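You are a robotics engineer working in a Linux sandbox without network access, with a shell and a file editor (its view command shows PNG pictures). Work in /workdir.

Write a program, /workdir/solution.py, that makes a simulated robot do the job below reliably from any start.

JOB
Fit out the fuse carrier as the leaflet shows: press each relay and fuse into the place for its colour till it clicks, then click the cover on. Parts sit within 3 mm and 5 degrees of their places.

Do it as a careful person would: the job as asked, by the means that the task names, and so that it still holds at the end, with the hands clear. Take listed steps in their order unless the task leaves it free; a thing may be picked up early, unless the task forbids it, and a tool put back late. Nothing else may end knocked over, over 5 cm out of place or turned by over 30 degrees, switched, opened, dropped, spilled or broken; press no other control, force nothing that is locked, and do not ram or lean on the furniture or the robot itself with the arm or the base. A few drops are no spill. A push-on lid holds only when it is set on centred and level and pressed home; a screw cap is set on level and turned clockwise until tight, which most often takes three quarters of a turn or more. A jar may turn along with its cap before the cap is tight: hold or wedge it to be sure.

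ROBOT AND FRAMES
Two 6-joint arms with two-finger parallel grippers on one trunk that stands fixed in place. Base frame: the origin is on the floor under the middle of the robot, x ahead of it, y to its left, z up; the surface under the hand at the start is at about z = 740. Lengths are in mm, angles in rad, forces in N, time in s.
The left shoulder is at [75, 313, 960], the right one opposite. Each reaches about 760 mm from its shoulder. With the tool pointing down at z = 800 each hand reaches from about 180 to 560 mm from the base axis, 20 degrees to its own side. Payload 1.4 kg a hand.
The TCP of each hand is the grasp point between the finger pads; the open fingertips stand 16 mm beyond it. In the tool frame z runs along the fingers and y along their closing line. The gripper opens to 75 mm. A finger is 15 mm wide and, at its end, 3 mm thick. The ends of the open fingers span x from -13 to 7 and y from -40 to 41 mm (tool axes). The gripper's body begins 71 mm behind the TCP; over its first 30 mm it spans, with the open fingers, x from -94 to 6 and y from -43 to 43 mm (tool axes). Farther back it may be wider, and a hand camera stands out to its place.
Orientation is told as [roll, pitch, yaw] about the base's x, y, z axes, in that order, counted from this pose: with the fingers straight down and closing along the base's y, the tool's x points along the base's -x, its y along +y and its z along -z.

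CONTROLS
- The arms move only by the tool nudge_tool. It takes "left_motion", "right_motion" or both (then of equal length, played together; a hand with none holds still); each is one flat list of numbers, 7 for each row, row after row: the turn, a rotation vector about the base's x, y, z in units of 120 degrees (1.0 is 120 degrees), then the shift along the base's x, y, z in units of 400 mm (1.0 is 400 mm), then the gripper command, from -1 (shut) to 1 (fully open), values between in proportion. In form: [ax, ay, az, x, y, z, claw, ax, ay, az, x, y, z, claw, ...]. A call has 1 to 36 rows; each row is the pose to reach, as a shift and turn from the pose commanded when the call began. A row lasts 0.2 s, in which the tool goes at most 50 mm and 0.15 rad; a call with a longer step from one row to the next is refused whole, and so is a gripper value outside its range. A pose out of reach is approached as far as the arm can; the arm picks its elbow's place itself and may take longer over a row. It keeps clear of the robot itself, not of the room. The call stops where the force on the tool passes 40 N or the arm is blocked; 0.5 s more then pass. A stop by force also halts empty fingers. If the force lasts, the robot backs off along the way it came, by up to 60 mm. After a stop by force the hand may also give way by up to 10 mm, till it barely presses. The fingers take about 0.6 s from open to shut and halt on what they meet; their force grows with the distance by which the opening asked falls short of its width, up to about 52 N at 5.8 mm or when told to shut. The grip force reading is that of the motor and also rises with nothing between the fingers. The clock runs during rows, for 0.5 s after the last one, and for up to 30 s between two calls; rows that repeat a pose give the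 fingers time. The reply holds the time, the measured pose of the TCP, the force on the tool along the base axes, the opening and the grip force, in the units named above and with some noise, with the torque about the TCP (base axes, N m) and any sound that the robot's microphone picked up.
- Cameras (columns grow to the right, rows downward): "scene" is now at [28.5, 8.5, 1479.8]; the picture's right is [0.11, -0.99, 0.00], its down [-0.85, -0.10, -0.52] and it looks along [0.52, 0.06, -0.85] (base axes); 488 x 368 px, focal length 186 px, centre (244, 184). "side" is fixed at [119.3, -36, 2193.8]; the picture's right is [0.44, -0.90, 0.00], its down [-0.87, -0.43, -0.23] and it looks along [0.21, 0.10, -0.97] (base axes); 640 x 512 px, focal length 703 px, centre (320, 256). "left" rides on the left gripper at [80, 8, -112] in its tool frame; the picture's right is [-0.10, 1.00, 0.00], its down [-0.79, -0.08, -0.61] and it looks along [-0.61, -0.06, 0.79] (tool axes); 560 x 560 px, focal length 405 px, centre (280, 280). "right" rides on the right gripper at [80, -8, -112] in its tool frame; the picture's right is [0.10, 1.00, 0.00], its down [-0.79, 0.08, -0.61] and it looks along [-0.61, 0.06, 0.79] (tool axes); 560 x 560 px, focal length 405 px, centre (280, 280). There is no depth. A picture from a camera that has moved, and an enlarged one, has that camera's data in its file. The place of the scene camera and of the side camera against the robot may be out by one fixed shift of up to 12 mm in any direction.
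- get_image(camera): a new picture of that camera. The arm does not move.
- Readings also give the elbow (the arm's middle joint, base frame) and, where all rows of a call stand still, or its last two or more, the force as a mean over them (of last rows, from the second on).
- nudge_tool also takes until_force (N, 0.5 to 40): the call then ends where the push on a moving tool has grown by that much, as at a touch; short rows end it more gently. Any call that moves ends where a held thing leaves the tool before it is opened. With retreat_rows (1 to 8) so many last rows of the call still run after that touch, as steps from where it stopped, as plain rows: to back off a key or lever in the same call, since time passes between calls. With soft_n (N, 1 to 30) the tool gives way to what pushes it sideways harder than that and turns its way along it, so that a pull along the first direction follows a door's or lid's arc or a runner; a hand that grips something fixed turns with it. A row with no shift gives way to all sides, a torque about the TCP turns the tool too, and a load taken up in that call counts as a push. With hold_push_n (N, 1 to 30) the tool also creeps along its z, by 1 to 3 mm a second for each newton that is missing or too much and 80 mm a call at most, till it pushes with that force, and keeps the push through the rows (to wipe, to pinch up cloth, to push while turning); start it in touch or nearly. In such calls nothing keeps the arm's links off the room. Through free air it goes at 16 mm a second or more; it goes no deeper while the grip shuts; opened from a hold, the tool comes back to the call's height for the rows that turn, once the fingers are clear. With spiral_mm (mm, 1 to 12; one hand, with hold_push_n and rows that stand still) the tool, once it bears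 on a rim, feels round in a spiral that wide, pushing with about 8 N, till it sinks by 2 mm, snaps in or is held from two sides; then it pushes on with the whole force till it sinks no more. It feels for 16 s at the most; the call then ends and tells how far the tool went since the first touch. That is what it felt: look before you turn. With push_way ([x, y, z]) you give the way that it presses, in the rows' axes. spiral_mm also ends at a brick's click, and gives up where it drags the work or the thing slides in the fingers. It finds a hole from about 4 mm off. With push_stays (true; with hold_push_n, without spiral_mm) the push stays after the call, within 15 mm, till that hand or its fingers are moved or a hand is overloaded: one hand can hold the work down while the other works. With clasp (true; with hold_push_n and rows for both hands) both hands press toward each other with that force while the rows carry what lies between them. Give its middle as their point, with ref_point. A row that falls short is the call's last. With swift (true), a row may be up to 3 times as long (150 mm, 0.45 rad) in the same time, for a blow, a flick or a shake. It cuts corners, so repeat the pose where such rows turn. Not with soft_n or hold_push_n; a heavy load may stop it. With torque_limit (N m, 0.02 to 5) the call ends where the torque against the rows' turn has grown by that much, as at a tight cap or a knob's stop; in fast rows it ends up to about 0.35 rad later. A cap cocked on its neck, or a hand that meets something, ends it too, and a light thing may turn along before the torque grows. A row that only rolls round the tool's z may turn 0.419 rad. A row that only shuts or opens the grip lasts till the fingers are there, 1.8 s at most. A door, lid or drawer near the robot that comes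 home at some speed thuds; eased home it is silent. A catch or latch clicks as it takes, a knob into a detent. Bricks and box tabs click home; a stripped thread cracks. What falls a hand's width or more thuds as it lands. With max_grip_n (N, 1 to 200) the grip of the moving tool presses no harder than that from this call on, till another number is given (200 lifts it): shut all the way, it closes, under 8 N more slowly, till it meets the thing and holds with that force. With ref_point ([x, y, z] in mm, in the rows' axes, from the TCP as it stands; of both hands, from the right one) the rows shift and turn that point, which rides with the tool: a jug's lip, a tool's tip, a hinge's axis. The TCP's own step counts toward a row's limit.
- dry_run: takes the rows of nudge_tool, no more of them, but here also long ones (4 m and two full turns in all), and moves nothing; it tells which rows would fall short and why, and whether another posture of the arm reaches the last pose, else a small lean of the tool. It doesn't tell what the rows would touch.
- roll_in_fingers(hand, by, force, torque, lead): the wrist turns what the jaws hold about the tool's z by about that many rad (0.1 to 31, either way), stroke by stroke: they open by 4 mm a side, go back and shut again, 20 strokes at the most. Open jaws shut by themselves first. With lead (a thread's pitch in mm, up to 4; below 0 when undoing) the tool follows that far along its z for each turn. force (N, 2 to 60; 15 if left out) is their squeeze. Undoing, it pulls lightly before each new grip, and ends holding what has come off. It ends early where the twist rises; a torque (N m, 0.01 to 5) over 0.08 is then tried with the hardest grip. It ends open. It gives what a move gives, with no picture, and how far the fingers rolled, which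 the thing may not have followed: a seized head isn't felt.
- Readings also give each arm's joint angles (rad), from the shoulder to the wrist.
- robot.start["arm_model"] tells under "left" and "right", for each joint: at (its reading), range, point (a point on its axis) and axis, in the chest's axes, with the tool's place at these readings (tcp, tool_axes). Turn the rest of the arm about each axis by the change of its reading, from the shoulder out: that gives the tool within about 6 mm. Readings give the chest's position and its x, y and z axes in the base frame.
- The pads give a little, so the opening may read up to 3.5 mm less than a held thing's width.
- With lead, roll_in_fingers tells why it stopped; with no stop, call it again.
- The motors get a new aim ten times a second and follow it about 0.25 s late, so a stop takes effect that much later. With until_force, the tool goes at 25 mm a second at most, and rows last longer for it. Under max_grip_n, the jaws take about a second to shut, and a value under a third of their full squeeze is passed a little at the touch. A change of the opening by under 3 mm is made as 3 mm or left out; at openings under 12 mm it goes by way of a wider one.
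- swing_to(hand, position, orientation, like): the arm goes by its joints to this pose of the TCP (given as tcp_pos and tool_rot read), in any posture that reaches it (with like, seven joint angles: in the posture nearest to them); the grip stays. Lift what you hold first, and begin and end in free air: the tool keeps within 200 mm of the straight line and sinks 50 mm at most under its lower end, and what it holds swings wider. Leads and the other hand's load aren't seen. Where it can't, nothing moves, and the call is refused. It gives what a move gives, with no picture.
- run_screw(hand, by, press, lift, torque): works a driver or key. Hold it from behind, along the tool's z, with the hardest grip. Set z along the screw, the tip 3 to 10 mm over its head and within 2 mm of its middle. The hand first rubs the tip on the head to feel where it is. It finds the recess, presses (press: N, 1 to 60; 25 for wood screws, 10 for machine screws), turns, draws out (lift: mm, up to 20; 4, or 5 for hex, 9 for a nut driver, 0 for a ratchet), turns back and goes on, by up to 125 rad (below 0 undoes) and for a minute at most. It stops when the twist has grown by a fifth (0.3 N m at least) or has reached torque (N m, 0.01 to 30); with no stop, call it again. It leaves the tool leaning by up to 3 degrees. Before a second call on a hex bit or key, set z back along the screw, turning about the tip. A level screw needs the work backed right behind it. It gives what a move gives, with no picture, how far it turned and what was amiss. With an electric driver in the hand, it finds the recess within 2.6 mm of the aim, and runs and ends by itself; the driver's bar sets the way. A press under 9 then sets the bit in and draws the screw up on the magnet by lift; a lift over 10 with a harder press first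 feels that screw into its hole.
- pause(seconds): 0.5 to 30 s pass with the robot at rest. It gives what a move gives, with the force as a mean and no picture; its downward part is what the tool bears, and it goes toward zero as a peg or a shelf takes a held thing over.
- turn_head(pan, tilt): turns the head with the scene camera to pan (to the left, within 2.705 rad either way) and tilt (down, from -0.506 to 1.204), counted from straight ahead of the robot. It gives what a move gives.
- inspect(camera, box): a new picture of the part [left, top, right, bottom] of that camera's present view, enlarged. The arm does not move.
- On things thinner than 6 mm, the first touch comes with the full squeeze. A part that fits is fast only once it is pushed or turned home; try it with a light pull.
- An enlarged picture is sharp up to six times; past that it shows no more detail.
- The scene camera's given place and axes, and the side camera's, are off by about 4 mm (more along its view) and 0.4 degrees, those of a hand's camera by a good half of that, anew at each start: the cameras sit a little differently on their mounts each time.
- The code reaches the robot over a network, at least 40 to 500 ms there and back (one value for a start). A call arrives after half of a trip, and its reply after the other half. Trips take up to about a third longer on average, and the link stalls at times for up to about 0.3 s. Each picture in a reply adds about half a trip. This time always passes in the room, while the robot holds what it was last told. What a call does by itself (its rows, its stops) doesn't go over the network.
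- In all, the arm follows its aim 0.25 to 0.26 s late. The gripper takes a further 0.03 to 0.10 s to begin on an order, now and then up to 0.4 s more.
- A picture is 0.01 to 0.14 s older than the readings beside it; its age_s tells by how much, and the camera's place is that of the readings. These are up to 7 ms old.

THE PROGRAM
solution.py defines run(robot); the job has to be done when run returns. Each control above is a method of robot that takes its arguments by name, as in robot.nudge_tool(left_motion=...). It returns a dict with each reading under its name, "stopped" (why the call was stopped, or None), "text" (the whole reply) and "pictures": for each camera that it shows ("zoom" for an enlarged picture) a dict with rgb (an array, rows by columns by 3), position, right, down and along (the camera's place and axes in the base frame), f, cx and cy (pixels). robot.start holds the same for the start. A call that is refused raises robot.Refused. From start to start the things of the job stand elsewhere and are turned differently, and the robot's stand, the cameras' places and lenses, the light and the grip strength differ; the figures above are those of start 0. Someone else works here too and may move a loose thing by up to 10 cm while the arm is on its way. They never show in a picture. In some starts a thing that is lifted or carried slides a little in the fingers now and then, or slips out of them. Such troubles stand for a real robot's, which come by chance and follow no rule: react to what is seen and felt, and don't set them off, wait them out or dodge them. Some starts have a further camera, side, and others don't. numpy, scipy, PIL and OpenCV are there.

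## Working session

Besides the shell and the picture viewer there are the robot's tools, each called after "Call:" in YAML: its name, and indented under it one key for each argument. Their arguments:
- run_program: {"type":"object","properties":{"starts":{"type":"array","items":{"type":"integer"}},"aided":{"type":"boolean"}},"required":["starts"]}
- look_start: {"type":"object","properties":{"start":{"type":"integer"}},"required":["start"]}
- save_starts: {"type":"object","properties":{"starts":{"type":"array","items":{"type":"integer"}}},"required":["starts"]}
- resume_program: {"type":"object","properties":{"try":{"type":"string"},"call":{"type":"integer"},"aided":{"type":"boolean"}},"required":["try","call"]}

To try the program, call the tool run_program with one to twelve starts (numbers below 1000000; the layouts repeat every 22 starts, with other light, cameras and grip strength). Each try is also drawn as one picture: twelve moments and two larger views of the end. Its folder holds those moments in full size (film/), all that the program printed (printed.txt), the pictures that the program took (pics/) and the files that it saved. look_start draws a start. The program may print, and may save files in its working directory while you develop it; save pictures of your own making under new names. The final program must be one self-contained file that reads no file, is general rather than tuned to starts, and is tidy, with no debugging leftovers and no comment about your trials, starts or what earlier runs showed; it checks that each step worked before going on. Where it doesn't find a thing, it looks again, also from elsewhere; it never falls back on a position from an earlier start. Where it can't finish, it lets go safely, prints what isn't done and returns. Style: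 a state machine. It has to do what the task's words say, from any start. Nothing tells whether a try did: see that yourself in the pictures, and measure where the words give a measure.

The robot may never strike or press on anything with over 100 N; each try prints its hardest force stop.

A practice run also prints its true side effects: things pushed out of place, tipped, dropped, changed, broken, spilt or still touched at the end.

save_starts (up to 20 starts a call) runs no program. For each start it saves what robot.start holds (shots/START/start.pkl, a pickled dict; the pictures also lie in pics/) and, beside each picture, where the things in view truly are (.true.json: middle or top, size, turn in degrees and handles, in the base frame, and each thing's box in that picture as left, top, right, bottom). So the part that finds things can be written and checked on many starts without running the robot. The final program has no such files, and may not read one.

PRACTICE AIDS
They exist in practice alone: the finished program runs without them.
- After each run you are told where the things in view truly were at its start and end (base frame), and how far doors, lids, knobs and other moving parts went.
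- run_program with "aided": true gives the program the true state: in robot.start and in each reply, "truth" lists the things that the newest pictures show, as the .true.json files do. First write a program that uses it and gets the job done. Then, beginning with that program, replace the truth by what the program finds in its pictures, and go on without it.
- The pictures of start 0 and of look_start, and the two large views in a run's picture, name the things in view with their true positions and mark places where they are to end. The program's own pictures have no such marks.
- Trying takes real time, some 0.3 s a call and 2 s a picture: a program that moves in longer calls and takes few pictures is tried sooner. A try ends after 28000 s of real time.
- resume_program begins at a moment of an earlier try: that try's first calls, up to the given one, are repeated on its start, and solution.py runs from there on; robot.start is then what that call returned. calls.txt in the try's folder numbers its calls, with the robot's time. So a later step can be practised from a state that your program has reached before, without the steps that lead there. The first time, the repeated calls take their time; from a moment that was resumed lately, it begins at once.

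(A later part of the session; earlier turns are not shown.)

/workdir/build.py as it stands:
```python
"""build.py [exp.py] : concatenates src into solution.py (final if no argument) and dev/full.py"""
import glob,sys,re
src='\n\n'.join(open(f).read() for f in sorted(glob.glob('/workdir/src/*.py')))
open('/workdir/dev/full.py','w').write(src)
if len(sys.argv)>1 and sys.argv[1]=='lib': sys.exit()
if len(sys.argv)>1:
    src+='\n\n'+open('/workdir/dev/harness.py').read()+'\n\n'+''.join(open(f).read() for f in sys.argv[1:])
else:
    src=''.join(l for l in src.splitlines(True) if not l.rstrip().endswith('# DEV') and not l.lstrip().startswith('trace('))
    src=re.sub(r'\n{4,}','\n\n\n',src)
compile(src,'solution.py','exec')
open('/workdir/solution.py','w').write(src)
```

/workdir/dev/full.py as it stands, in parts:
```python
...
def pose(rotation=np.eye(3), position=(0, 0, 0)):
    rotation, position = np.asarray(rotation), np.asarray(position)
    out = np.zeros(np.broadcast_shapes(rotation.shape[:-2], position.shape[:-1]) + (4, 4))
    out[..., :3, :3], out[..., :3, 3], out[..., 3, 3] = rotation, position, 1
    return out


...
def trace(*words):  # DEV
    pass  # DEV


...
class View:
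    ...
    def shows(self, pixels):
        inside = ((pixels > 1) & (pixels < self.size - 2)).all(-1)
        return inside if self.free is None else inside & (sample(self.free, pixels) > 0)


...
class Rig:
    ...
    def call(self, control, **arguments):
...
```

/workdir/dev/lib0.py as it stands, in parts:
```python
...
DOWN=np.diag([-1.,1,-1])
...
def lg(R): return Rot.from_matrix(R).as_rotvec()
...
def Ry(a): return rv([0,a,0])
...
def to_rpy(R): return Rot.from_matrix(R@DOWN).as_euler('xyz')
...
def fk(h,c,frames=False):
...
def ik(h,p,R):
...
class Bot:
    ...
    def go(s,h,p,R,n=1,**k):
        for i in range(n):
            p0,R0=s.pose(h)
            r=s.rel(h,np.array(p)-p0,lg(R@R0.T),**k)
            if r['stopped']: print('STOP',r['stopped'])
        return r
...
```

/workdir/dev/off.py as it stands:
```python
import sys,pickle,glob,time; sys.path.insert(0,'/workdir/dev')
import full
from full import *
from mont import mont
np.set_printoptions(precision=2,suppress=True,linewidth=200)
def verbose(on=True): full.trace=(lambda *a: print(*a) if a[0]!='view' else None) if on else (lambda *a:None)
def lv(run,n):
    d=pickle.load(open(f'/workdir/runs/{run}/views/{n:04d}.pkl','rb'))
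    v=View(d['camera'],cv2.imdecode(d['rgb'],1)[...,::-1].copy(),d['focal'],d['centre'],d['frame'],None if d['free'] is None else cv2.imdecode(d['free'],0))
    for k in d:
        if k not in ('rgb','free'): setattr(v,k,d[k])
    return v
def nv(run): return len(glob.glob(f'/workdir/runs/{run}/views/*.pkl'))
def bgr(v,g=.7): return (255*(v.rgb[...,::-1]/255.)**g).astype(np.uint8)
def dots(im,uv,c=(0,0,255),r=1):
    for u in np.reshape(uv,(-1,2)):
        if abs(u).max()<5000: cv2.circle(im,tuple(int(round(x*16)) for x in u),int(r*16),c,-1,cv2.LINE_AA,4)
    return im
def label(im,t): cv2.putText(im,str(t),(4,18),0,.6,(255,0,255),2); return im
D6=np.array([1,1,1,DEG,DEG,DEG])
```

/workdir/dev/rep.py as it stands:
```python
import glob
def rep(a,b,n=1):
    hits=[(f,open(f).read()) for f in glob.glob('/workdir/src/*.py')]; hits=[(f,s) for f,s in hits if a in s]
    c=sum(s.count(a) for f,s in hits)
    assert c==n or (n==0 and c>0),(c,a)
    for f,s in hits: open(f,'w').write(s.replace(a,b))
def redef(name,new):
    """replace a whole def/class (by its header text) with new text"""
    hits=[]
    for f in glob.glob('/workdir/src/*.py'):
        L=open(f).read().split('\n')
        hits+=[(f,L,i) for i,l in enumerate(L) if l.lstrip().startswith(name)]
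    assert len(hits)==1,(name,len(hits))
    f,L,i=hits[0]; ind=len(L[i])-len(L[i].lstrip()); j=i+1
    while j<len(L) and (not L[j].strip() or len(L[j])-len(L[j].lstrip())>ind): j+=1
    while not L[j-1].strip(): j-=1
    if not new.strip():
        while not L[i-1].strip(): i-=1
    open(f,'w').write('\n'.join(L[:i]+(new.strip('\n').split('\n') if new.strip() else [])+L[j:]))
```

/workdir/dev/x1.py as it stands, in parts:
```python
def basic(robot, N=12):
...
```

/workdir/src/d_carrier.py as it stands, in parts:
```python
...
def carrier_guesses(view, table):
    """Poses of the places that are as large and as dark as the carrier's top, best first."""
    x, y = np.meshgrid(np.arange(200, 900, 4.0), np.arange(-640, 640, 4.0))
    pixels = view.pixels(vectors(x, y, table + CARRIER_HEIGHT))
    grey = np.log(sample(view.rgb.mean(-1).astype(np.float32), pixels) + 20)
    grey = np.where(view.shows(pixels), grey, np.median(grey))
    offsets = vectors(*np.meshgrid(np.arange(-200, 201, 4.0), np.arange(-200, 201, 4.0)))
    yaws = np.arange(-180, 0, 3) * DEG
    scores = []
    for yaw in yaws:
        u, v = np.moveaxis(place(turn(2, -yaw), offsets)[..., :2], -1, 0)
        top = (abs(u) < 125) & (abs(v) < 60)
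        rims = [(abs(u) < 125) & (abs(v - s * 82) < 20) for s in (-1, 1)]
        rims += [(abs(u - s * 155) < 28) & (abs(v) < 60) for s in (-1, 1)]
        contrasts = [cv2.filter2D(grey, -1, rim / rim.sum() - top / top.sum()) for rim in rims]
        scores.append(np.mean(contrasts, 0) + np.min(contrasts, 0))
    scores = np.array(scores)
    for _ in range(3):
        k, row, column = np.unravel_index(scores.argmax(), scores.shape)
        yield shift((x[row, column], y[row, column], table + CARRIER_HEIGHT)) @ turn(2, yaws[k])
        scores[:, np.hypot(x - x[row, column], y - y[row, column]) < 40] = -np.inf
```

```bash
cd /workdir; python3 - <<'E'
import sys; sys.path.insert(0,'dev')
from rep import *
rep("np.where(view.shows(pixels), grey, np.median(grey))","(grey - np.median(grey)) * view.shows(pixels)")
rep("contrasts = [cv2.filter2D(grey, -1, rim / rim.sum() - top / top.sum()) for rim in rims]","""contrasts = [cv2.filter2D(grey, -1, rim / rim.sum() - top / top.sum(), borderType=cv2.BORDER_CONSTANT)
                     for rim in rims]""")
E
head -12 runs/009_start8/log.txt; grep -v 'match\|carrier' runs/009_start8/log.txt | tail -n +3; grep carrier runs/009_start8/log.txt | sed -n '16,26p;38,42p'
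```

```text
c7 v2 5s guess [896. -12. 774.] -0.44 [-26.51 -31.75 13.87 0. -0. -0.14]
c7 v2 5s   carrier scene 25 484 [-1.76 -0.19 1.79 0.46 -0.33 0.3 ]
c8 v3 6s guess [ 792. -104. 774.] -0.15 [ 18.24 -30.15 -14.44 0. 0. -0.14]
c8 v3 6s   carrier scene 47 484 [ 16.83 -1.91 -15.47 0.83 -0.46 0.96]
c9 v4 7s guess [520. -36. 774.] 0.52 [ 17.49 -13.71 13.87 0. -0. 0. ]
c9 v4 7s   carrier scene 444 484 [ 3.2 -0.15 -4.15 0.28 0.19 1.01]
c11 v5 10s match 0.58 [ -6.79 16.12 -13.48 -0.27 0.56 -6.46] [3.8 9.86 8.68 5.91 5.02 5.65]
c11 v5 10s   carrier left 411 484 [ 1.93 -0.47 -1.42 -0.72 0.72 0.24]
c13 v6 12s match 0.58 [ 10.17 -14.92 16.6 -5.54 3.54 6.37] [ 3.23 12.1 11.17 6.74 5.55 4.81]
c13 v6 12s   carrier left 467 484 [-0.56 -0.17 0.31 0.25 0.09 -0.62]
c15 v7 13s match 0.60 [ 2.13 7.32 -3.88 -2.76 -3.6 1.61] [ 3.55 13.2 11.17 6.33 6.09 5.05]
c15 v7 13s   carrier left 446 458 [-1.61 1.42 2.13 -0.14 -0.2 0.02]
c9 v4 7s guess [520. -36. 774.] 0.52 [ 17.49 -13.71 13.87 0. -0. 0. ]
c49 v24 43s tip [ 7.04 2.16 13.06] [ 6.02 -0.14 12.65]
c49 v24 43s [ 0.08 0.8 -0.61 -0.66 0.77 0.89] [-0. -0.1 0.59 0.54 0.26 -0. ] [-0.09 -0.05 -0.06 -0.04 -0.09 -0.15] [-1.55 -1.37 1.75 -0.01 -0. -0. ] [549.09 -48.3 776.33]
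c90 v44 79s tip [ 6.69 -2.97 10.72] [ 6.41 0.58 14.07]
c90 v44 79s [-1.15 0.41 0.6 -0.93 1.99 1.18] [-0. -0.08 0.11 0.03 0.09 0. ] [-0.12 -0.04 -0.02 0.01 -0.08 -0.05] [ 2.21 -1.95 3.58 0. 0.01 0. ] [548.89 -49.2 775.84]
c91 v44 81s head [-8. -0.01 11.69 0.19 0.47 0.23]
c97 v44 85s settle 1.07 [ 4.51 3.12 2.86 13.45 4.48 7.47] [2.97 2.14 5.9 ] [ 3.38 14.81 11.84 6.82 8.56 3.82]
c103 v44 87s settle 1.18 [6.2 2.59 2.14 2.78 1. 1.81] [0.92 0.71 1.06] [ 3.14 16.8 12.19 7.33 8.19 5.39]
c109 v44 89s settle 0.96 [1.8 1.21 0.59 1.3 1.69 4.31] [1.65 0.52 0.89] [ 3.25 16.67 10.66 7.71 8.24 5.22]
c115 v44 91s settle 0.74 [5.82 5.17 4.05 4.11 3.24 1.83] [0.38 0.65 2.88] [ 2.79 16.81 8.46 8.14 8.65 4.92]
c121 v44 93s settle 0.67 [3.24 3.01 0.55 3. 1.03 1.52] [1.02 0.34 1.27] [ 2.55 16.48 12.17 10.2 8.95 4.38]
c127 v44 95s settle 0.84 [7.06 2.04 2.16 1.59 2.2 4.3 ] [0.34 0.52 1.49] [ 3. 17.92 10.9 6.82 7.78 5.49]
c134 v44 100s settle 1.43 [2.89 3.09 2.21 1.84 0.54 0.61] [1.44 0.65 0.99] [ 4.45 12.53 9.45 8.72 7.1 6.31]
c140 v44 102s settle 1.38 [2.17 0.44 1.67 1.11 1.19 2.29] [0.74 0.67 0.27] [ 4.57 13.08 9.57 9.87 7.71 4.74]
c146 v44 103s settle 1.42 [5.55 1.95 1.3 2.67 1.02 3.42] [1.37 0.5 1.42] [ 4.85 14.38 8.5 9.78 7.28 5.83]
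c152 v44 105s settle 1.37 [2.86 3.41 1.99 1.09 1.07 1.96] [1.23 1.32 0.54] [ 4.67 14.34 9.98 7.98 7.2 5.52]
c158 v44 107s settle 1.23 [3.92 1.8 0.8 3.36 2.28 6.16] [2.09 1.57 2.11] [ 4.12 15.41 12.97 8.94 6.1 4.46]
c164 v44 109s settle 1.42 [3.19 0.52 1.98 1.13 2.05 2.15] [0.47 0.3 1.51] [ 3.92 15.2 14.52 11.04 5.5 4.1 ]
c35 v17 31s   carrier left 438 457 [-0.53 -0.25 0.23 -0.06 0.04 -0.02]
c37 v18 33s   carrier left 464 484 [-0.18 0. 0.32 0.04 0.06 -0.14]
c39 v19 34s   carrier left 470 484 [ 0.79 -2.81 -1.9 -0.08 -0.07 -0.17]
c41 v20 36s   carrier left 383 411 [-0.42 0.31 0.45 -0.02 0.06 0.16]
c43 v21 38s   carrier left 440 454 [ 0.37 -0.14 -0.6 -0.31 0.03 -0.01]
c45 v22 39s   carrier left 379 404 [ 0.1 -0.26 -0.38 -0.14 0.23 -0.16]
c47 v23 41s   carrier left 433 483 [ 0.72 -0.87 -0.81 -0. -0.14 -0.16]
c49 v24 43s   carrier left 452 484 [ 0.55 -0.65 -0.15 0.17 0.06 0.02]
c52 v25 48s   carrier right 438 484 [-0.48 0.26 0.71 -2.07 -1.4 -0.86]
c54 v26 49s   carrier right 423 443 [ 0.4 -0.37 -0.37 0.2 -0.1 -0.11]
c56 v27 51s   carrier right 462 476 [-1.03 -0.77 2.32 -0.12 0.29 -0.06]
c80 v39 73s   carrier right 432 455 [-0.15 0.2 0.04 -0. 0.15 0.06]
c82 v40 74s   carrier right 464 484 [ 0.54 0.68 -1.2 0.05 0.02 0.02]
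c84 v41 76s   carrier right 455 465 [ 0.01 0.05 0.11 -0.05 -0.03 -0.08]
c86 v42 77s   carrier right 428 444 [ 0.5 -0.39 -0.1 0.07 0.06 0.06]
c88 v43 78s   carrier right 402 419 [-0.36 -1.06 0.56 0.1 -0.09 -0.14]
```

```bash
cd /workdir
cat > solution.py <<'E'
import sys; sys.path.insert(0,'/workdir/dev')
from lib0 import *
np.set_printoptions(precision=2,suppress=True,linewidth=200)
def run(robot):
    f=open('log.txt','w')
    def P(*a): print(*[' '.join(str(x).split()) for x in a],file=f,flush=True)
    b=Bot(robot)
    b.go('right',[280,-400,950],DOWN)
    h='left'; p=np.array([520,20,840.]);R=Ry(-.5)@DOWN
    b.go(h,p,R); b.call('swing_to',hand=h,position=list(p),orientation=list(map(float,to_rpy(R))))
    c=ik(h,p,R)
    def rows(L,**k):
        m=[]
        for dp,dr in L: m+=list(np.array(dr)/np.radians(120))+list(np.array(dp)/400)+[1]
        b.call('nudge_tool',left_motion=[float(x) for x in m],**k)
    Z=lambda z:([0,0,z],[0,0,0])
    def J(d):
        p1,R1=fk(h,c+d); return p1-p,lg(R1@R.T)
    d=np.array([.004,.016,.012,.007,.007,.006])
    tests=dict(fast=[Z(20),Z(20),Z(0)],hold=[Z(20),Z(20)]+[Z(0)]*6,slow=[Z(20),Z(20)]+[Z(18-2*i) for i in range(10)],zero=[Z(0)],tiny=[Z(.01),Z(0)],small=[Z(1),Z(0)],
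      ease=[Z(20),Z(20)]+[Z(z) for z in(10,5,2.5,1.2,.6,.3,.1,0)],
      jplus=[J(-4*d)]*2+[J(-2*d),J(-d),Z(0)],jminus=[J(4*d)]*2+[J(2*d),J(d),Z(0)],
      dither=[J(d*a) for a in (2,2,-1.7,-1.7,1.45,1.45,-1.2,-1.2,1,1,-.8,-.8,.6,.6,-.4,0)],
      dither1=[J(d*2.5*(1-i/15)*(-1)**i) for i in range(16)])
    for k,L in tests.items():
        E=[];Q=[];W=[];t=time.time()
        for i in range(10):
            rows(L); a=b.pose(h); E.append(a[0]-p); Q.append((ik(h,*a)-c)*1000)
            if i<3: b.call('pause',seconds=1); W.append(np.linalg.norm(b.pose(h)[0]-a[0]))
        P(k,np.mean(E,0),np.std(E,0),'q',np.mean(Q,0),np.std(Q,0),np.array(W),round(time.time()-t,1))
        if k in('fast','tiny'): P(np.array(Q).T[1:4].round(0))
E
```

```text
(no output)
```

Call:
run_program:
  starts: [8]
  aided: true

```text
start 8: the program crashed; ended at 153 s after 95 calls; force stops 0; side effects: none; picture: runs/010_start8/film.png
truly, at the start (base frame, mm): blade fuse middle [540.0, 125.0, 744.0], turned 178.0 degrees; blade fuse middle [706.0, 217.0, 744.0], turned -25.0 degrees; blade fuse middle [700.0, 147.0, 744.0], turned -33.0 degrees; blade fuse middle [425.0, 263.0, 744.0], turned 113.0 degrees; blade fuse middle [389.0, -24.0, 744.0], turned -162.0 degrees; blade fuse middle [523.0, 377.0, 744.0], turned 121.0 degrees; blade fuse middle [638.0, -15.0, 747.0], turned -8.0 degrees; blade fuse middle [432.0, 53.0, 744.0], turned -114.0 degrees; relay middle [401.0, -171.0, 752.0], turned -160.0 degrees; relay middle [360.0, -422.0, 752.0], turned -127.0 degrees; relay middle [480.0, -212.0, 755.0], turned -135.0 degrees; relay middle [529.0, -498.0, 752.0], turned 177.0 degrees; fuse cover middle [649.0, -355.0, 773.0], turned -7.0 degrees; relay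 rack middle [442.0, -337.0, 750.0], turned -98.0 degrees; fuse rack middle [559.0, 222.0, 750.0], turned -98.0 degrees
truly, at the end (base frame, mm): blade fuse middle [540.0, 125.0, 744.0], turned 178.0 degrees; blade fuse middle [706.0, 217.0, 744.0], turned -25.0 degrees; blade fuse middle [700.0, 147.0, 744.0], turned -33.0 degrees; blade fuse middle [425.0, 263.0, 744.0], turned 113.0 degrees; blade fuse middle [389.0, -24.0, 744.0], turned -162.0 degrees; blade fuse middle [523.0, 377.0, 744.0], turned 121.0 degrees; blade fuse middle [638.0, -15.0, 747.0], turned -8.0 degrees; blade fuse middle [432.0, 53.0, 744.0], turned -114.0 degrees; relay middle [401.0, -171.0, 752.0], turned -160.0 degrees; relay middle [360.0, -422.0, 752.0], turned -127.0 degrees; relay middle [480.0, -212.0, 755.0], turned -135.0 degrees; relay middle [529.0, -498.0, 752.0], turned 177.0 degrees; fuse cover middle [649.0, -355.0, 773.0], turned -7.0 degrees; fuse rack middle [559.0, 222.0, 750.0], turned -98.0 degrees; relay rack middle [442.0, -337.0, 750.0], turned -98.0 degrees; leaflet middle [841.0, -55.0, 873.0], turned -102.0 degrees
Traceback (most recent call last):
  File "solution.py", line 28, in run
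    rows(L); a=b.pose(h); E.append(a[0]-p); Q.append((ik(h,*a)-c)*1000)
    ~~~~^^^
  File "solution.py", line 15, in rows
    b.call('nudge_tool',left_motion=[float(x) for x in m],**k)
    ~~~~~~^^^^^^^^^^^^^^^^^^^^^^^^^^^^^^^^^^^^^^^^^^^^^^^^^^^^
  File "/workdir/dev/lib0.py", line 44, in call
    r=getattr(s.r,name)(**k)
Refused: row 1 steps farther than a row can; nothing moved
```

```bash
cd /workdir; cat runs/010_start8/log.txt
```

```text
fast [ 2.78 -1.24 8.05] [1.06 0.95 2.16] q [ 1.51 -10.26 -9.54 3.78 -1.54 -1.33] [0.62 0.69 8.41 4.71 0.7 1.08] [0.14 0.1 0.14] 6.4
[[ -9. -10. -11. -10. -10. -11. -10. -11. -11. -10.] [-25. -18. -13. -12. 4. -12. -8. 1. -1. -11.] [ 12. 10. 7. 7. -1. 1. 3. -2. -1. 3.]]
hold [ 1.56 -1.17 5.59] [1.18 1.22 2.72] q [ 0.34 -10.83 0.83 -3.85 -1.55 -0.77] [ 0.89 0.85 10.31 5.96 0.76 0.94] [0. 0. 0.] 9.7
slow [ 0.81 -0.89 5.63] [0.65 0.57 1.29] q [ 0.01 -9.46 -3.21 3.8 -1.5 -1.2 ] [0.52 1.21 5.43 3.86 0.79 0.72] [0.1 0.35 0. ] 13.1
zero [ 1.8 -1.4 5.9] [0. 0. 0.] q [ 0.32 -6.3 -9.58 5.18 -1.75 -1.22] [0. 0. 0. 0. 0. 0.] [0. 0. 0.] 4.7
tiny [ 1.8 -1.4 5.9] [0. 0. 0.] q [ 0.32 -6.3 -9.58 5.18 -1.75 -1.22] [0. 0. 0. 0. 0. 0.] [0. 0. 0.] 5.7
[[ -6. -6. -6. -6. -6. -6. -6. -6. -6. -6.] [-10. -10. -10. -10. -10. -10. -10. -10. -10. -10.] [ 5. 5. 5. 5. 5. 5. 5. 5. 5. 5.]]
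small [ 0.84 -0.46 4.11] [0.85 0.53 1.45] q [ 0.64 -7.56 -0.88 0.9 -1.29 -1.27] [0.37 0.68 5.39 2.2 0.43 0.65] [0.1 0. 0. ] 5.5
ease [ 0.5 -0.61 4.22] [0.67 0.35 1.05] q [ 0.05 -7.8 -1.1 2.16 -1.38 -0.77] [0.47 0.49 4.09 2.6 0.5 0.78] [0. 0.1 0.1] 11.3
```

```bash
cd /workdir && ls -la . src dev runs && cat build.py
```

```text
.:
total 48
drwxr-xr-x  9 agent agent 4096 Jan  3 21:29 .
drwxr-xr-x 22 root  root  4096 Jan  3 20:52 ..
-rw-r--r--  1 agent agent  672 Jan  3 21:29 build.py
drwxr-xr-x  3 agent agent 4096 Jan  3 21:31 dev
drwxr-xr-x  2 agent agent 4096 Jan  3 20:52 pics
drwxr-xr-x 12 agent agent 4096 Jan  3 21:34 runs
drwxr-xr-x 42 agent agent 4096 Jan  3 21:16 shots
-rw-r--r--  1 agent agent 1707 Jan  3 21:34 solution.py
drwxr-xr-x  2 agent agent 4096 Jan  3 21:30 src
drwxr-xr-x  3 agent agent 4096 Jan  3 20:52 start0
drwxr-xr-x  2 agent agent 4096 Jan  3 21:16 v

dev:
total 816
drwxr-xr-x 3 agent agent   4096 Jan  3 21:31 .
drwxr-xr-x 9 agent agent   4096 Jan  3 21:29 ..
drwxr-xr-x 2 agent agent   4096 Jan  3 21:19 __pycache__
-rw-r--r-- 1 agent agent   4535 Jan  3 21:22 car0.py
-rw-r--r-- 1 agent agent    784 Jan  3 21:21 e1.py
-rw-r--r-- 1 agent agent    938 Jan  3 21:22 e2.py
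-rw-r--r-- 1 agent agent   1514 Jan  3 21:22 e3.py
-rw-r--r-- 1 agent agent   1354 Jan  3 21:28 e4.py
-rw-r--r-- 1 agent agent 621998 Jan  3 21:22 fit5.pkl
-rw-r--r-- 1 agent agent 106408 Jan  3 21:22 fit5b.pkl
-rw-r--r-- 1 agent agent  30495 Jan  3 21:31 full.py
-rw-r--r-- 1 agent agent   1464 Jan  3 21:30 harness.py
-rw-r--r-- 1 agent agent   4010 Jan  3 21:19 lib0.py
-rw-r--r-- 1 agent agent    581 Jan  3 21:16 mont.py
-rw-r--r-- 1 agent agent   1059 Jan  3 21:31 off.py
-rw-r--r-- 1 agent agent    749 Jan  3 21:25 plot.py
-rw-r--r-- 1 agent agent    919 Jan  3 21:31 rep.py
-rw-r--r-- 1 agent agent    283 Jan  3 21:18 truth.py
-rw-r--r-- 1 agent agent   2664 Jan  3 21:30 x1.py
-rw-r--r-- 1 agent agent    806 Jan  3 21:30 x2.py

runs:
total 48
drwxr-xr-x 12 agent agent 4096 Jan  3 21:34 .
drwxr-xr-x  9 agent agent 4096 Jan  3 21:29 ..
drwxr-xr-x  4 agent agent 4096 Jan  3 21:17 003_start0
drwxr-xr-x  3 agent agent 4096 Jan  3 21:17 004_start8
drwxr-xr-x  4 agent agent 4096 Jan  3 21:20 005_start0
drwxr-xr-x  4 agent agent 4096 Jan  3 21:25 006_start0
drwxr-xr-x  4 agent agent 4096 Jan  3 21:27 007_start0
drwxr-xr-x  5 agent agent 4096 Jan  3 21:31 008_start14
drwxr-xr-x  5 agent agent 4096 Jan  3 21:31 008_start3
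drwxr-xr-x  5 agent agent 4096 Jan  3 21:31 008_start8
drwxr-xr-x  5 agent agent 4096 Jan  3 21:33 009_start8
drwxr-xr-x  4 agent agent 4096 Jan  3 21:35 010_start8

src:
total 52
drwxr-xr-x 2 agent agent 4096 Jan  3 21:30 .
drwxr-xr-x 9 agent agent 4096 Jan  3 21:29 ..
-rw-r--r-- 1 agent agent 4413 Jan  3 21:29 a_geometry.py
-rw-r--r-- 1 agent agent 3160 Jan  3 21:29 b_kinematics.py
-rw-r--r-- 1 agent agent 4916 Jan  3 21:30 c_vision.py
-rw-r--r-- 1 agent agent 7454 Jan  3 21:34 d_carrier.py
-rw-r--r-- 1 agent agent 8211 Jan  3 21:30 h_robot.py
-rw-r--r-- 1 agent agent 2378 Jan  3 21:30 i_calibration.py
"""build.py [exp.py] : concatenates src into solution.py (final if no argument) and dev/full.py"""
import glob,sys,re
src='\n\n'.join(open(f).read() for f in sorted(glob.glob('/workdir/src/*.py')))
open('/workdir/dev/full.py','w').write(src)
if len(sys.argv)>1 and sys.argv[1]=='lib': sys.exit()
if len(sys.argv)>1:
    src+='\n\n'+open('/workdir/dev/harness.py').read()+'\n\n'+''.join(open(f).read() for f in sys.argv[1:])
else:
    src=''.join(l for l in src.splitlines(True) if not l.rstrip().endswith('# DEV') and not l.lstrip().startswith('trace('))
    src=re.sub(r'\n{4,}','\n\n\n',src)
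compile(src,'solution.py','exec')
open('/workdir/solution.py','w').write(src)
```

```bash
cd /workdir && cat src/a_geometry.py src/b_kinematics.py src/c_vision.py
```

```text
"""Fit out a fuse carrier with two arms: relays, then fuses, then the cover.

The print on the carrier serves as the target on which both arms and the head
camera are calibrated. A part that lies on its side is picked up by one hand
and taken over from its top by the other, which sets it into its place under
the eye of its own camera and presses it home.

Lengths are in mm and angles in rad. A pose is a 4 x 4 matrix.
"""
import itertools
from dataclasses import dataclass, field
from enum import Enum, auto

import cv2
import numpy as np
from scipy.optimize import least_squares
from scipy.spatial import ConvexHull
from scipy.spatial.distance import cdist
from scipy.spatial.transform import Rotation

# ---------------------------------------------------------------- geometry

EX, EY, EZ = np.eye(3)
DEG = np.pi / 180


def unit(v):
    return v / np.maximum(np.linalg.norm(v, axis=-1, keepdims=True), 1e-12)


def length(v):
    return np.linalg.norm(v, axis=-1)


def pose(rotation=np.eye(3), position=(0, 0, 0)):
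    rotation, position = np.asarray(rotation), np.asarray(position)
    out = np.zeros(np.broadcast_shapes(rotation.shape[:-2], position.shape[:-1]) + (4, 4))
    out[..., :3, :3], out[..., :3, 3], out[..., 3, 3] = rotation, position, 1
    return out


def shift(position):
    return pose(position=position)


def turn(axis, angle):
    """The pose that is turned about coordinate axis 0, 1 or 2."""
    out = np.tile(np.eye(4), np.shape(angle) + (1, 1))
    a, b = (axis + 1) % 3, (axis + 2) % 3
    out[..., a, a] = out[..., b, b] = np.cos(angle)
    out[..., b, a] = np.sin(angle)
    out[..., a, b] = -out[..., b, a]
    return out


def inverse(frame):
    back = np.swapaxes(frame[..., :3, :3], -1, -2)
    return pose(back, -(back @ frame[..., :3, 3:])[..., 0])


def place(frame, points):
    """Points given in a frame, as seen from outside of it."""
    points = np.asarray(points, float)
    offset = frame[..., :3, 3] if points.ndim == 1 else frame[..., None, :3, 3]
    return points @ np.swapaxes(frame[..., :3, :3], -1, -2) + offset


def from_twist(twist):
    """The pose for a shift and a rotation vector."""
    twist = np.asarray(twist, float)
    return pose(Rotation.from_rotvec(twist[..., 3:]).as_matrix(), twist[..., :3])


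def to_twist(frame):
    return np.concatenate([frame[..., :3, 3], Rotation.from_matrix(frame[..., :3, :3]).as_rotvec()], -1)


def offset_between(start, end):
    """The shift and turn from one pose to another, in the outer axes."""
    return to_twist(pose(end[..., :3, :3] @ np.swapaxes(start[..., :3, :3], -1, -2),
                         end[..., :3, 3] - start[..., :3, 3]))


def moved(frame, offset):
    """A pose shifted and turned about its own origin, in the outer axes."""
    step = from_twist(offset)
    return pose(step[..., :3, :3] @ frame[..., :3, :3], step[..., :3, 3] + frame[..., :3, 3])


def heading(direction):
    return np.arctan2(direction[..., 1], direction[..., 0])


def grid(*values):
    """All combinations of the given values, one array for each argument."""
    return [g.ravel() for g in np.meshgrid(*values, indexing="ij")]


def vectors(x=0.0, y=0.0, z=0.0):
    return np.stack(np.broadcast_arrays(x, y, z), -1).astype(float)


@dataclass
class Box:
    frame: np.ndarray
    half: np.ndarray

    @staticmethod
    def upright(frame, half_x, half_y, low, high):
        return Box(frame @ shift(EZ * (low + high) / 2), np.array([half_x, half_y, (high - low) / 2]))

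    def corners(self):
        return place(self.frame, vectors(*grid((-1, 1), (-1, 1), (-1, 1))) * self.half)

    def distance(self, points):
        """Signed distance of points from the box."""
        excess = np.abs((points - self.frame[:3, 3]) @ self.frame[:3, :3]) - self.half
        return length(np.maximum(excess, 0)) + np.minimum(excess.max(-1), 0)

    def hides(self, points, eye):
        """Whether the box lies between the eye and each point."""
        back = inverse(self.frame)
        origin = place(back, eye)
        ray = place(back, points) - origin + 1e-9
        a, b = (-self.half - origin) / ray, (self.half - origin) / ray
        enter, leave = np.minimum(a, b).max(-1), np.maximum(a, b).min(-1)
        return (enter < leave) & (enter < 1) & (leave > 0)


class Setback(Exception):
    """A step has not worked; the state machine decides how to go on."""


def trace(*words):  # DEV
    pass  # DEV
# -------------------------------------------------------------- kinematics

UPPER_ARM, FOREARM, ELBOW_BEND = 264.0, 252.2, 0.2402
SHOULDER_OUT, WRIST = 20.0, 74.0
WRIST_TO_TCP = np.array([44.0, 0.0, 166.5])
STIFFNESS = np.array([80, 80, 80, 10, 10, 10]) * 1000.0   # N mm / rad
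JOINT_LOW = np.array([-2.0, -1.0, ELBOW_BEND + 0.12, -1.52, -1.45, -2.03])
JOINT_HIGH = np.array([2.0, 2.0, 2.85, 1.52, 1.45, 2.03])
POINTING_DOWN = turn(1, np.pi)


def link_frames(base, joints):
    """The frames at the six joints and, last, at the TCP."""
    q = np.moveaxis(np.asarray(joints), -1, 0)
    steps = [shift(base) @ turn(2, q[0]),
             shift(EX * SHOULDER_OUT) @ turn(1, q[1]),
             shift(EZ * UPPER_ARM) @ turn(1, q[2] - ELBOW_BEND),
             shift(EZ * FOREARM) @ turn(1, q[3] + ELBOW_BEND),
             shift(EZ * WRIST) @ turn(0, -q[4]),
             turn(2, q[5]),
             shift(WRIST_TO_TCP)]
    return list(itertools.accumulate(steps, np.matmul))


def forward(base, joints):
    return link_frames(base, joints)[-1]


def solve_joints(base, tool):
    """Joint angles for tool poses; the elbow lies below its range where a pose is too far."""
    wrist = place(tool, -WRIST_TO_TCP) - base
    azimuth = heading(wrist)
    local = turn(2, -azimuth) @ tool
    pitch = np.arctan2(local[..., 0, 2], local[..., 2, 2]) % (2 * np.pi)
    sway = np.arcsin(np.clip(local[..., 1, 2], -1, 1))
    roll = heading((turn(0, sway) @ turn(1, -pitch) @ local)[..., :3, 0])
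    out = length(wrist[..., :2]) - SHOULDER_OUT - WRIST * np.sin(pitch)
    up = wrist[..., 2] - WRIST * np.cos(pitch)
    cosine = (out ** 2 + up ** 2 - UPPER_ARM ** 2 - FOREARM ** 2) / (2 * UPPER_ARM * FOREARM)
    bend = np.arccos(np.clip(cosine, -1, 1)) - np.maximum(cosine - 1, 0)
    shoulder = np.arctan2(out, up) - np.arctan2(FOREARM * np.sin(bend), UPPER_ARM + FOREARM * np.cos(bend))
    elbow = bend + ELBOW_BEND
    return np.stack([azimuth, shoulder, elbow, pitch - shoulder - elbow, sway, roll], -1)


def joint_room(joints):
    """How far the nearest joint is from the end of its range."""
    return np.minimum(joints - JOINT_LOW, JOINT_HIGH - joints).min(-1)


def jacobian(base, joints, point):
    """Shift of a point on the tool and turn of the tool for each joint, 6 x 6."""
    frames = np.array(link_frames(base, joints)[:6])
    axes = np.einsum("nij,nj->ni", frames[:, :3, :3], [EZ, EY, EY, EY, -EX, EZ])
    return np.vstack([np.cross(axes, point - frames[:, :3, 3]).T, axes.T])


def gravity_load(base, joints):
    """Rough torque of the arm's own weight on each joint, as a share of its usual most."""
    frames = link_frames(base, joints)
    masses = [(1.2, 1, 132.0), (1.0, 2, 126.0), (0.45, 3, 37.0), (0.4, 4, 0.0), (0.6, 5, 70.0)]
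    loads = []
    for joint, (axis, most) in enumerate(zip([EZ, EY, EY, EY, -EX, EZ], [1, 1100, 600, 150, 50, 1])):
        lever = sum(mass * (place(frames[link], EZ * along) - frames[joint][..., :3, 3])
                    for mass, link, along in masses if link >= joint)
        loads.append((np.cross(lever, -EZ) * (frames[joint][..., :3, :3] @ axis)).sum(-1) / most)
    return np.stack(loads, -1)
# ---------------------------------------------------------------- pictures

@dataclass
class View:
    """A picture with its camera's data. The frame is the camera's calibrated pose."""
    camera: str
    rgb: np.ndarray
    focal: float
    centre: np.ndarray
    frame: np.ndarray
    free: np.ndarray = None   # 1 where the robot doesn't block the picture

    @property
    def eye(self):
        return self.frame[:3, 3]

    @property
    def size(self):
        return np.array(self.rgb.shape[1::-1])

    def pixels(self, points):
        local = (points - self.eye) @ self.frame[:3, :3]
        return local[..., :2] / np.maximum(local[..., 2:], 1) * self.focal + self.centre

    def rays(self, pixels):
        flat = (np.asarray(pixels) - self.centre) / self.focal
        return unit(vectors(flat[..., 0], flat[..., 1], 1) @ self.frame[:3, :3].T)

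    def on_level(self, pixels, height):
        rays = self.rays(pixels)
        return self.eye + rays * (height - self.eye[2]) / np.minimum(rays[..., 2:], -1e-3)

    def scale(self, point):
        """Pixels to the mm at a point."""
        return self.focal / max((point - self.eye) @ self.frame[:3, 2], 1)

    def shows(self, pixels):
        inside = ((pixels > 1) & (pixels < self.size - 2)).all(-1)
        return inside if self.free is None else inside & (sample(self.free, pixels) > 0)


def sample(image, pixels):
    """An image's values between its pixels."""
    count = int(np.prod(pixels.shape[:-1]))
    spots = np.zeros((count // 512 + 1, 512, 2), np.float32)
    spots.reshape(-1, 2)[:count] = np.clip(pixels.reshape(-1, 2), -9, 9000)
    values = cv2.remap(image, spots, None, cv2.INTER_LINEAR, borderMode=cv2.BORDER_REPLICATE)
    return values.reshape((-1,) + image.shape[2:])[:count].reshape(pixels.shape[:-1] + image.shape[2:])


def blur(image, sigma):
    return cv2.GaussianBlur(image.astype(np.float32), (0, 0), sigma)


def across(view, points, directions):
    """Pixels of points on lines, and the unit normals of those lines in the picture."""
    pixels = view.pixels(points)
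    along = unit(view.pixels(points + directions) - pixels)
    return pixels, along[..., ::-1] * (1, -1)


@dataclass
class Matches:
    """Model points, each with the line in a picture on which it was found."""
    view: View
    points: np.ndarray
    pixels: np.ndarray
    normals: np.ndarray
    weights: np.ndarray

    def misses(self, frames):
        gaps = ((self.view.pixels(place(frames, self.points)) - self.pixels) * self.normals).sum(-1)
        return gaps / self.view.scale(frames.reshape(-1, 4, 4)[0, :3, 3])


PROBE = np.array([0.05, 0.05, 0.05, 1e-3, 1e-3, 1e-3])


def fit_pose(frame, matches, tolerance, expected, spread):
    """Robustly fit a pose to matches, held near an expected pose by a 6 x 6 spread."""
    hold = np.linalg.inv(spread)
    weights = np.concatenate([m.weights for m in matches])
    for _ in range(3):
        frames = moved(frame, np.vstack([np.zeros(6), np.diag(PROBE)]))
        misses = np.hstack([m.misses(frames) for m in matches]) / tolerance
        trust = np.sqrt(weights) / (1 + misses[0] ** 2)
        errors = np.hstack([misses * trust, offset_between(expected, frames) @ hold.T])
        slopes = (errors[1:] - errors[0]).T
        frame = moved(frame, -np.linalg.lstsq(slopes, errors[0], rcond=None)[0] * PROBE)
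    return frame


def spread_of(shifts, turns, axes=np.eye(4)):
    """How far a pose may be off along and about the axes of a frame."""
    out = np.zeros((6, 6))
    out[:3, :3], out[3:, 3:] = axes[:3, :3] * shifts, axes[:3, :3] * turns
    return out


def find_fingertips(pictures, view, mount, width):
    """The point midway between the open fingertips, in the hand camera's frame."""
    light = np.percentile([p.mean(-1) for p in pictures], 80, axis=0).astype(np.float32)
    model = View(view.camera, view.rgb, view.focal, view.centre, mount)
    tips = FINGER_CORNER + np.outer((-1, 1), EY) * (width / 2 + 1.5)
    rays = []
    for pixel in model.pixels(tips):
        columns, rows = np.meshgrid(np.arange(-32, 32, 0.25), np.arange(-30, 40, 0.25))
        spots = pixel + np.stack([columns, rows], -1)
        patch = sample(light, spots)
        labels = cv2.connectedComponents((patch < np.percentile(patch, [5, 70]).mean()).astype(np.uint8))[1]
        finger = labels == np.bincount(labels[-1], minlength=2)[1:].argmax() + 1
        top = np.argmax(finger.sum(1) >= 12)
        end = slice(top + 8, top + 24)
        rays.append(model.rays([spots[end][finger[end]][:, 0].mean(), spots[top, 0, 1]]))
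    ranges = np.linalg.lstsq(np.column_stack([-rays[0], rays[1]]), tips[1] - tips[0], rcond=None)[0]
    middle = model.eye + ranges @ rays / 2
    skew = length(ranges[1] * rays[1] - ranges[0] * rays[0] - (tips[1] - tips[0]))
    if not (skew < 1.5 and length(middle - FINGER_CORNER) < 18):
        return None
    return place(inverse(mount), middle)
```

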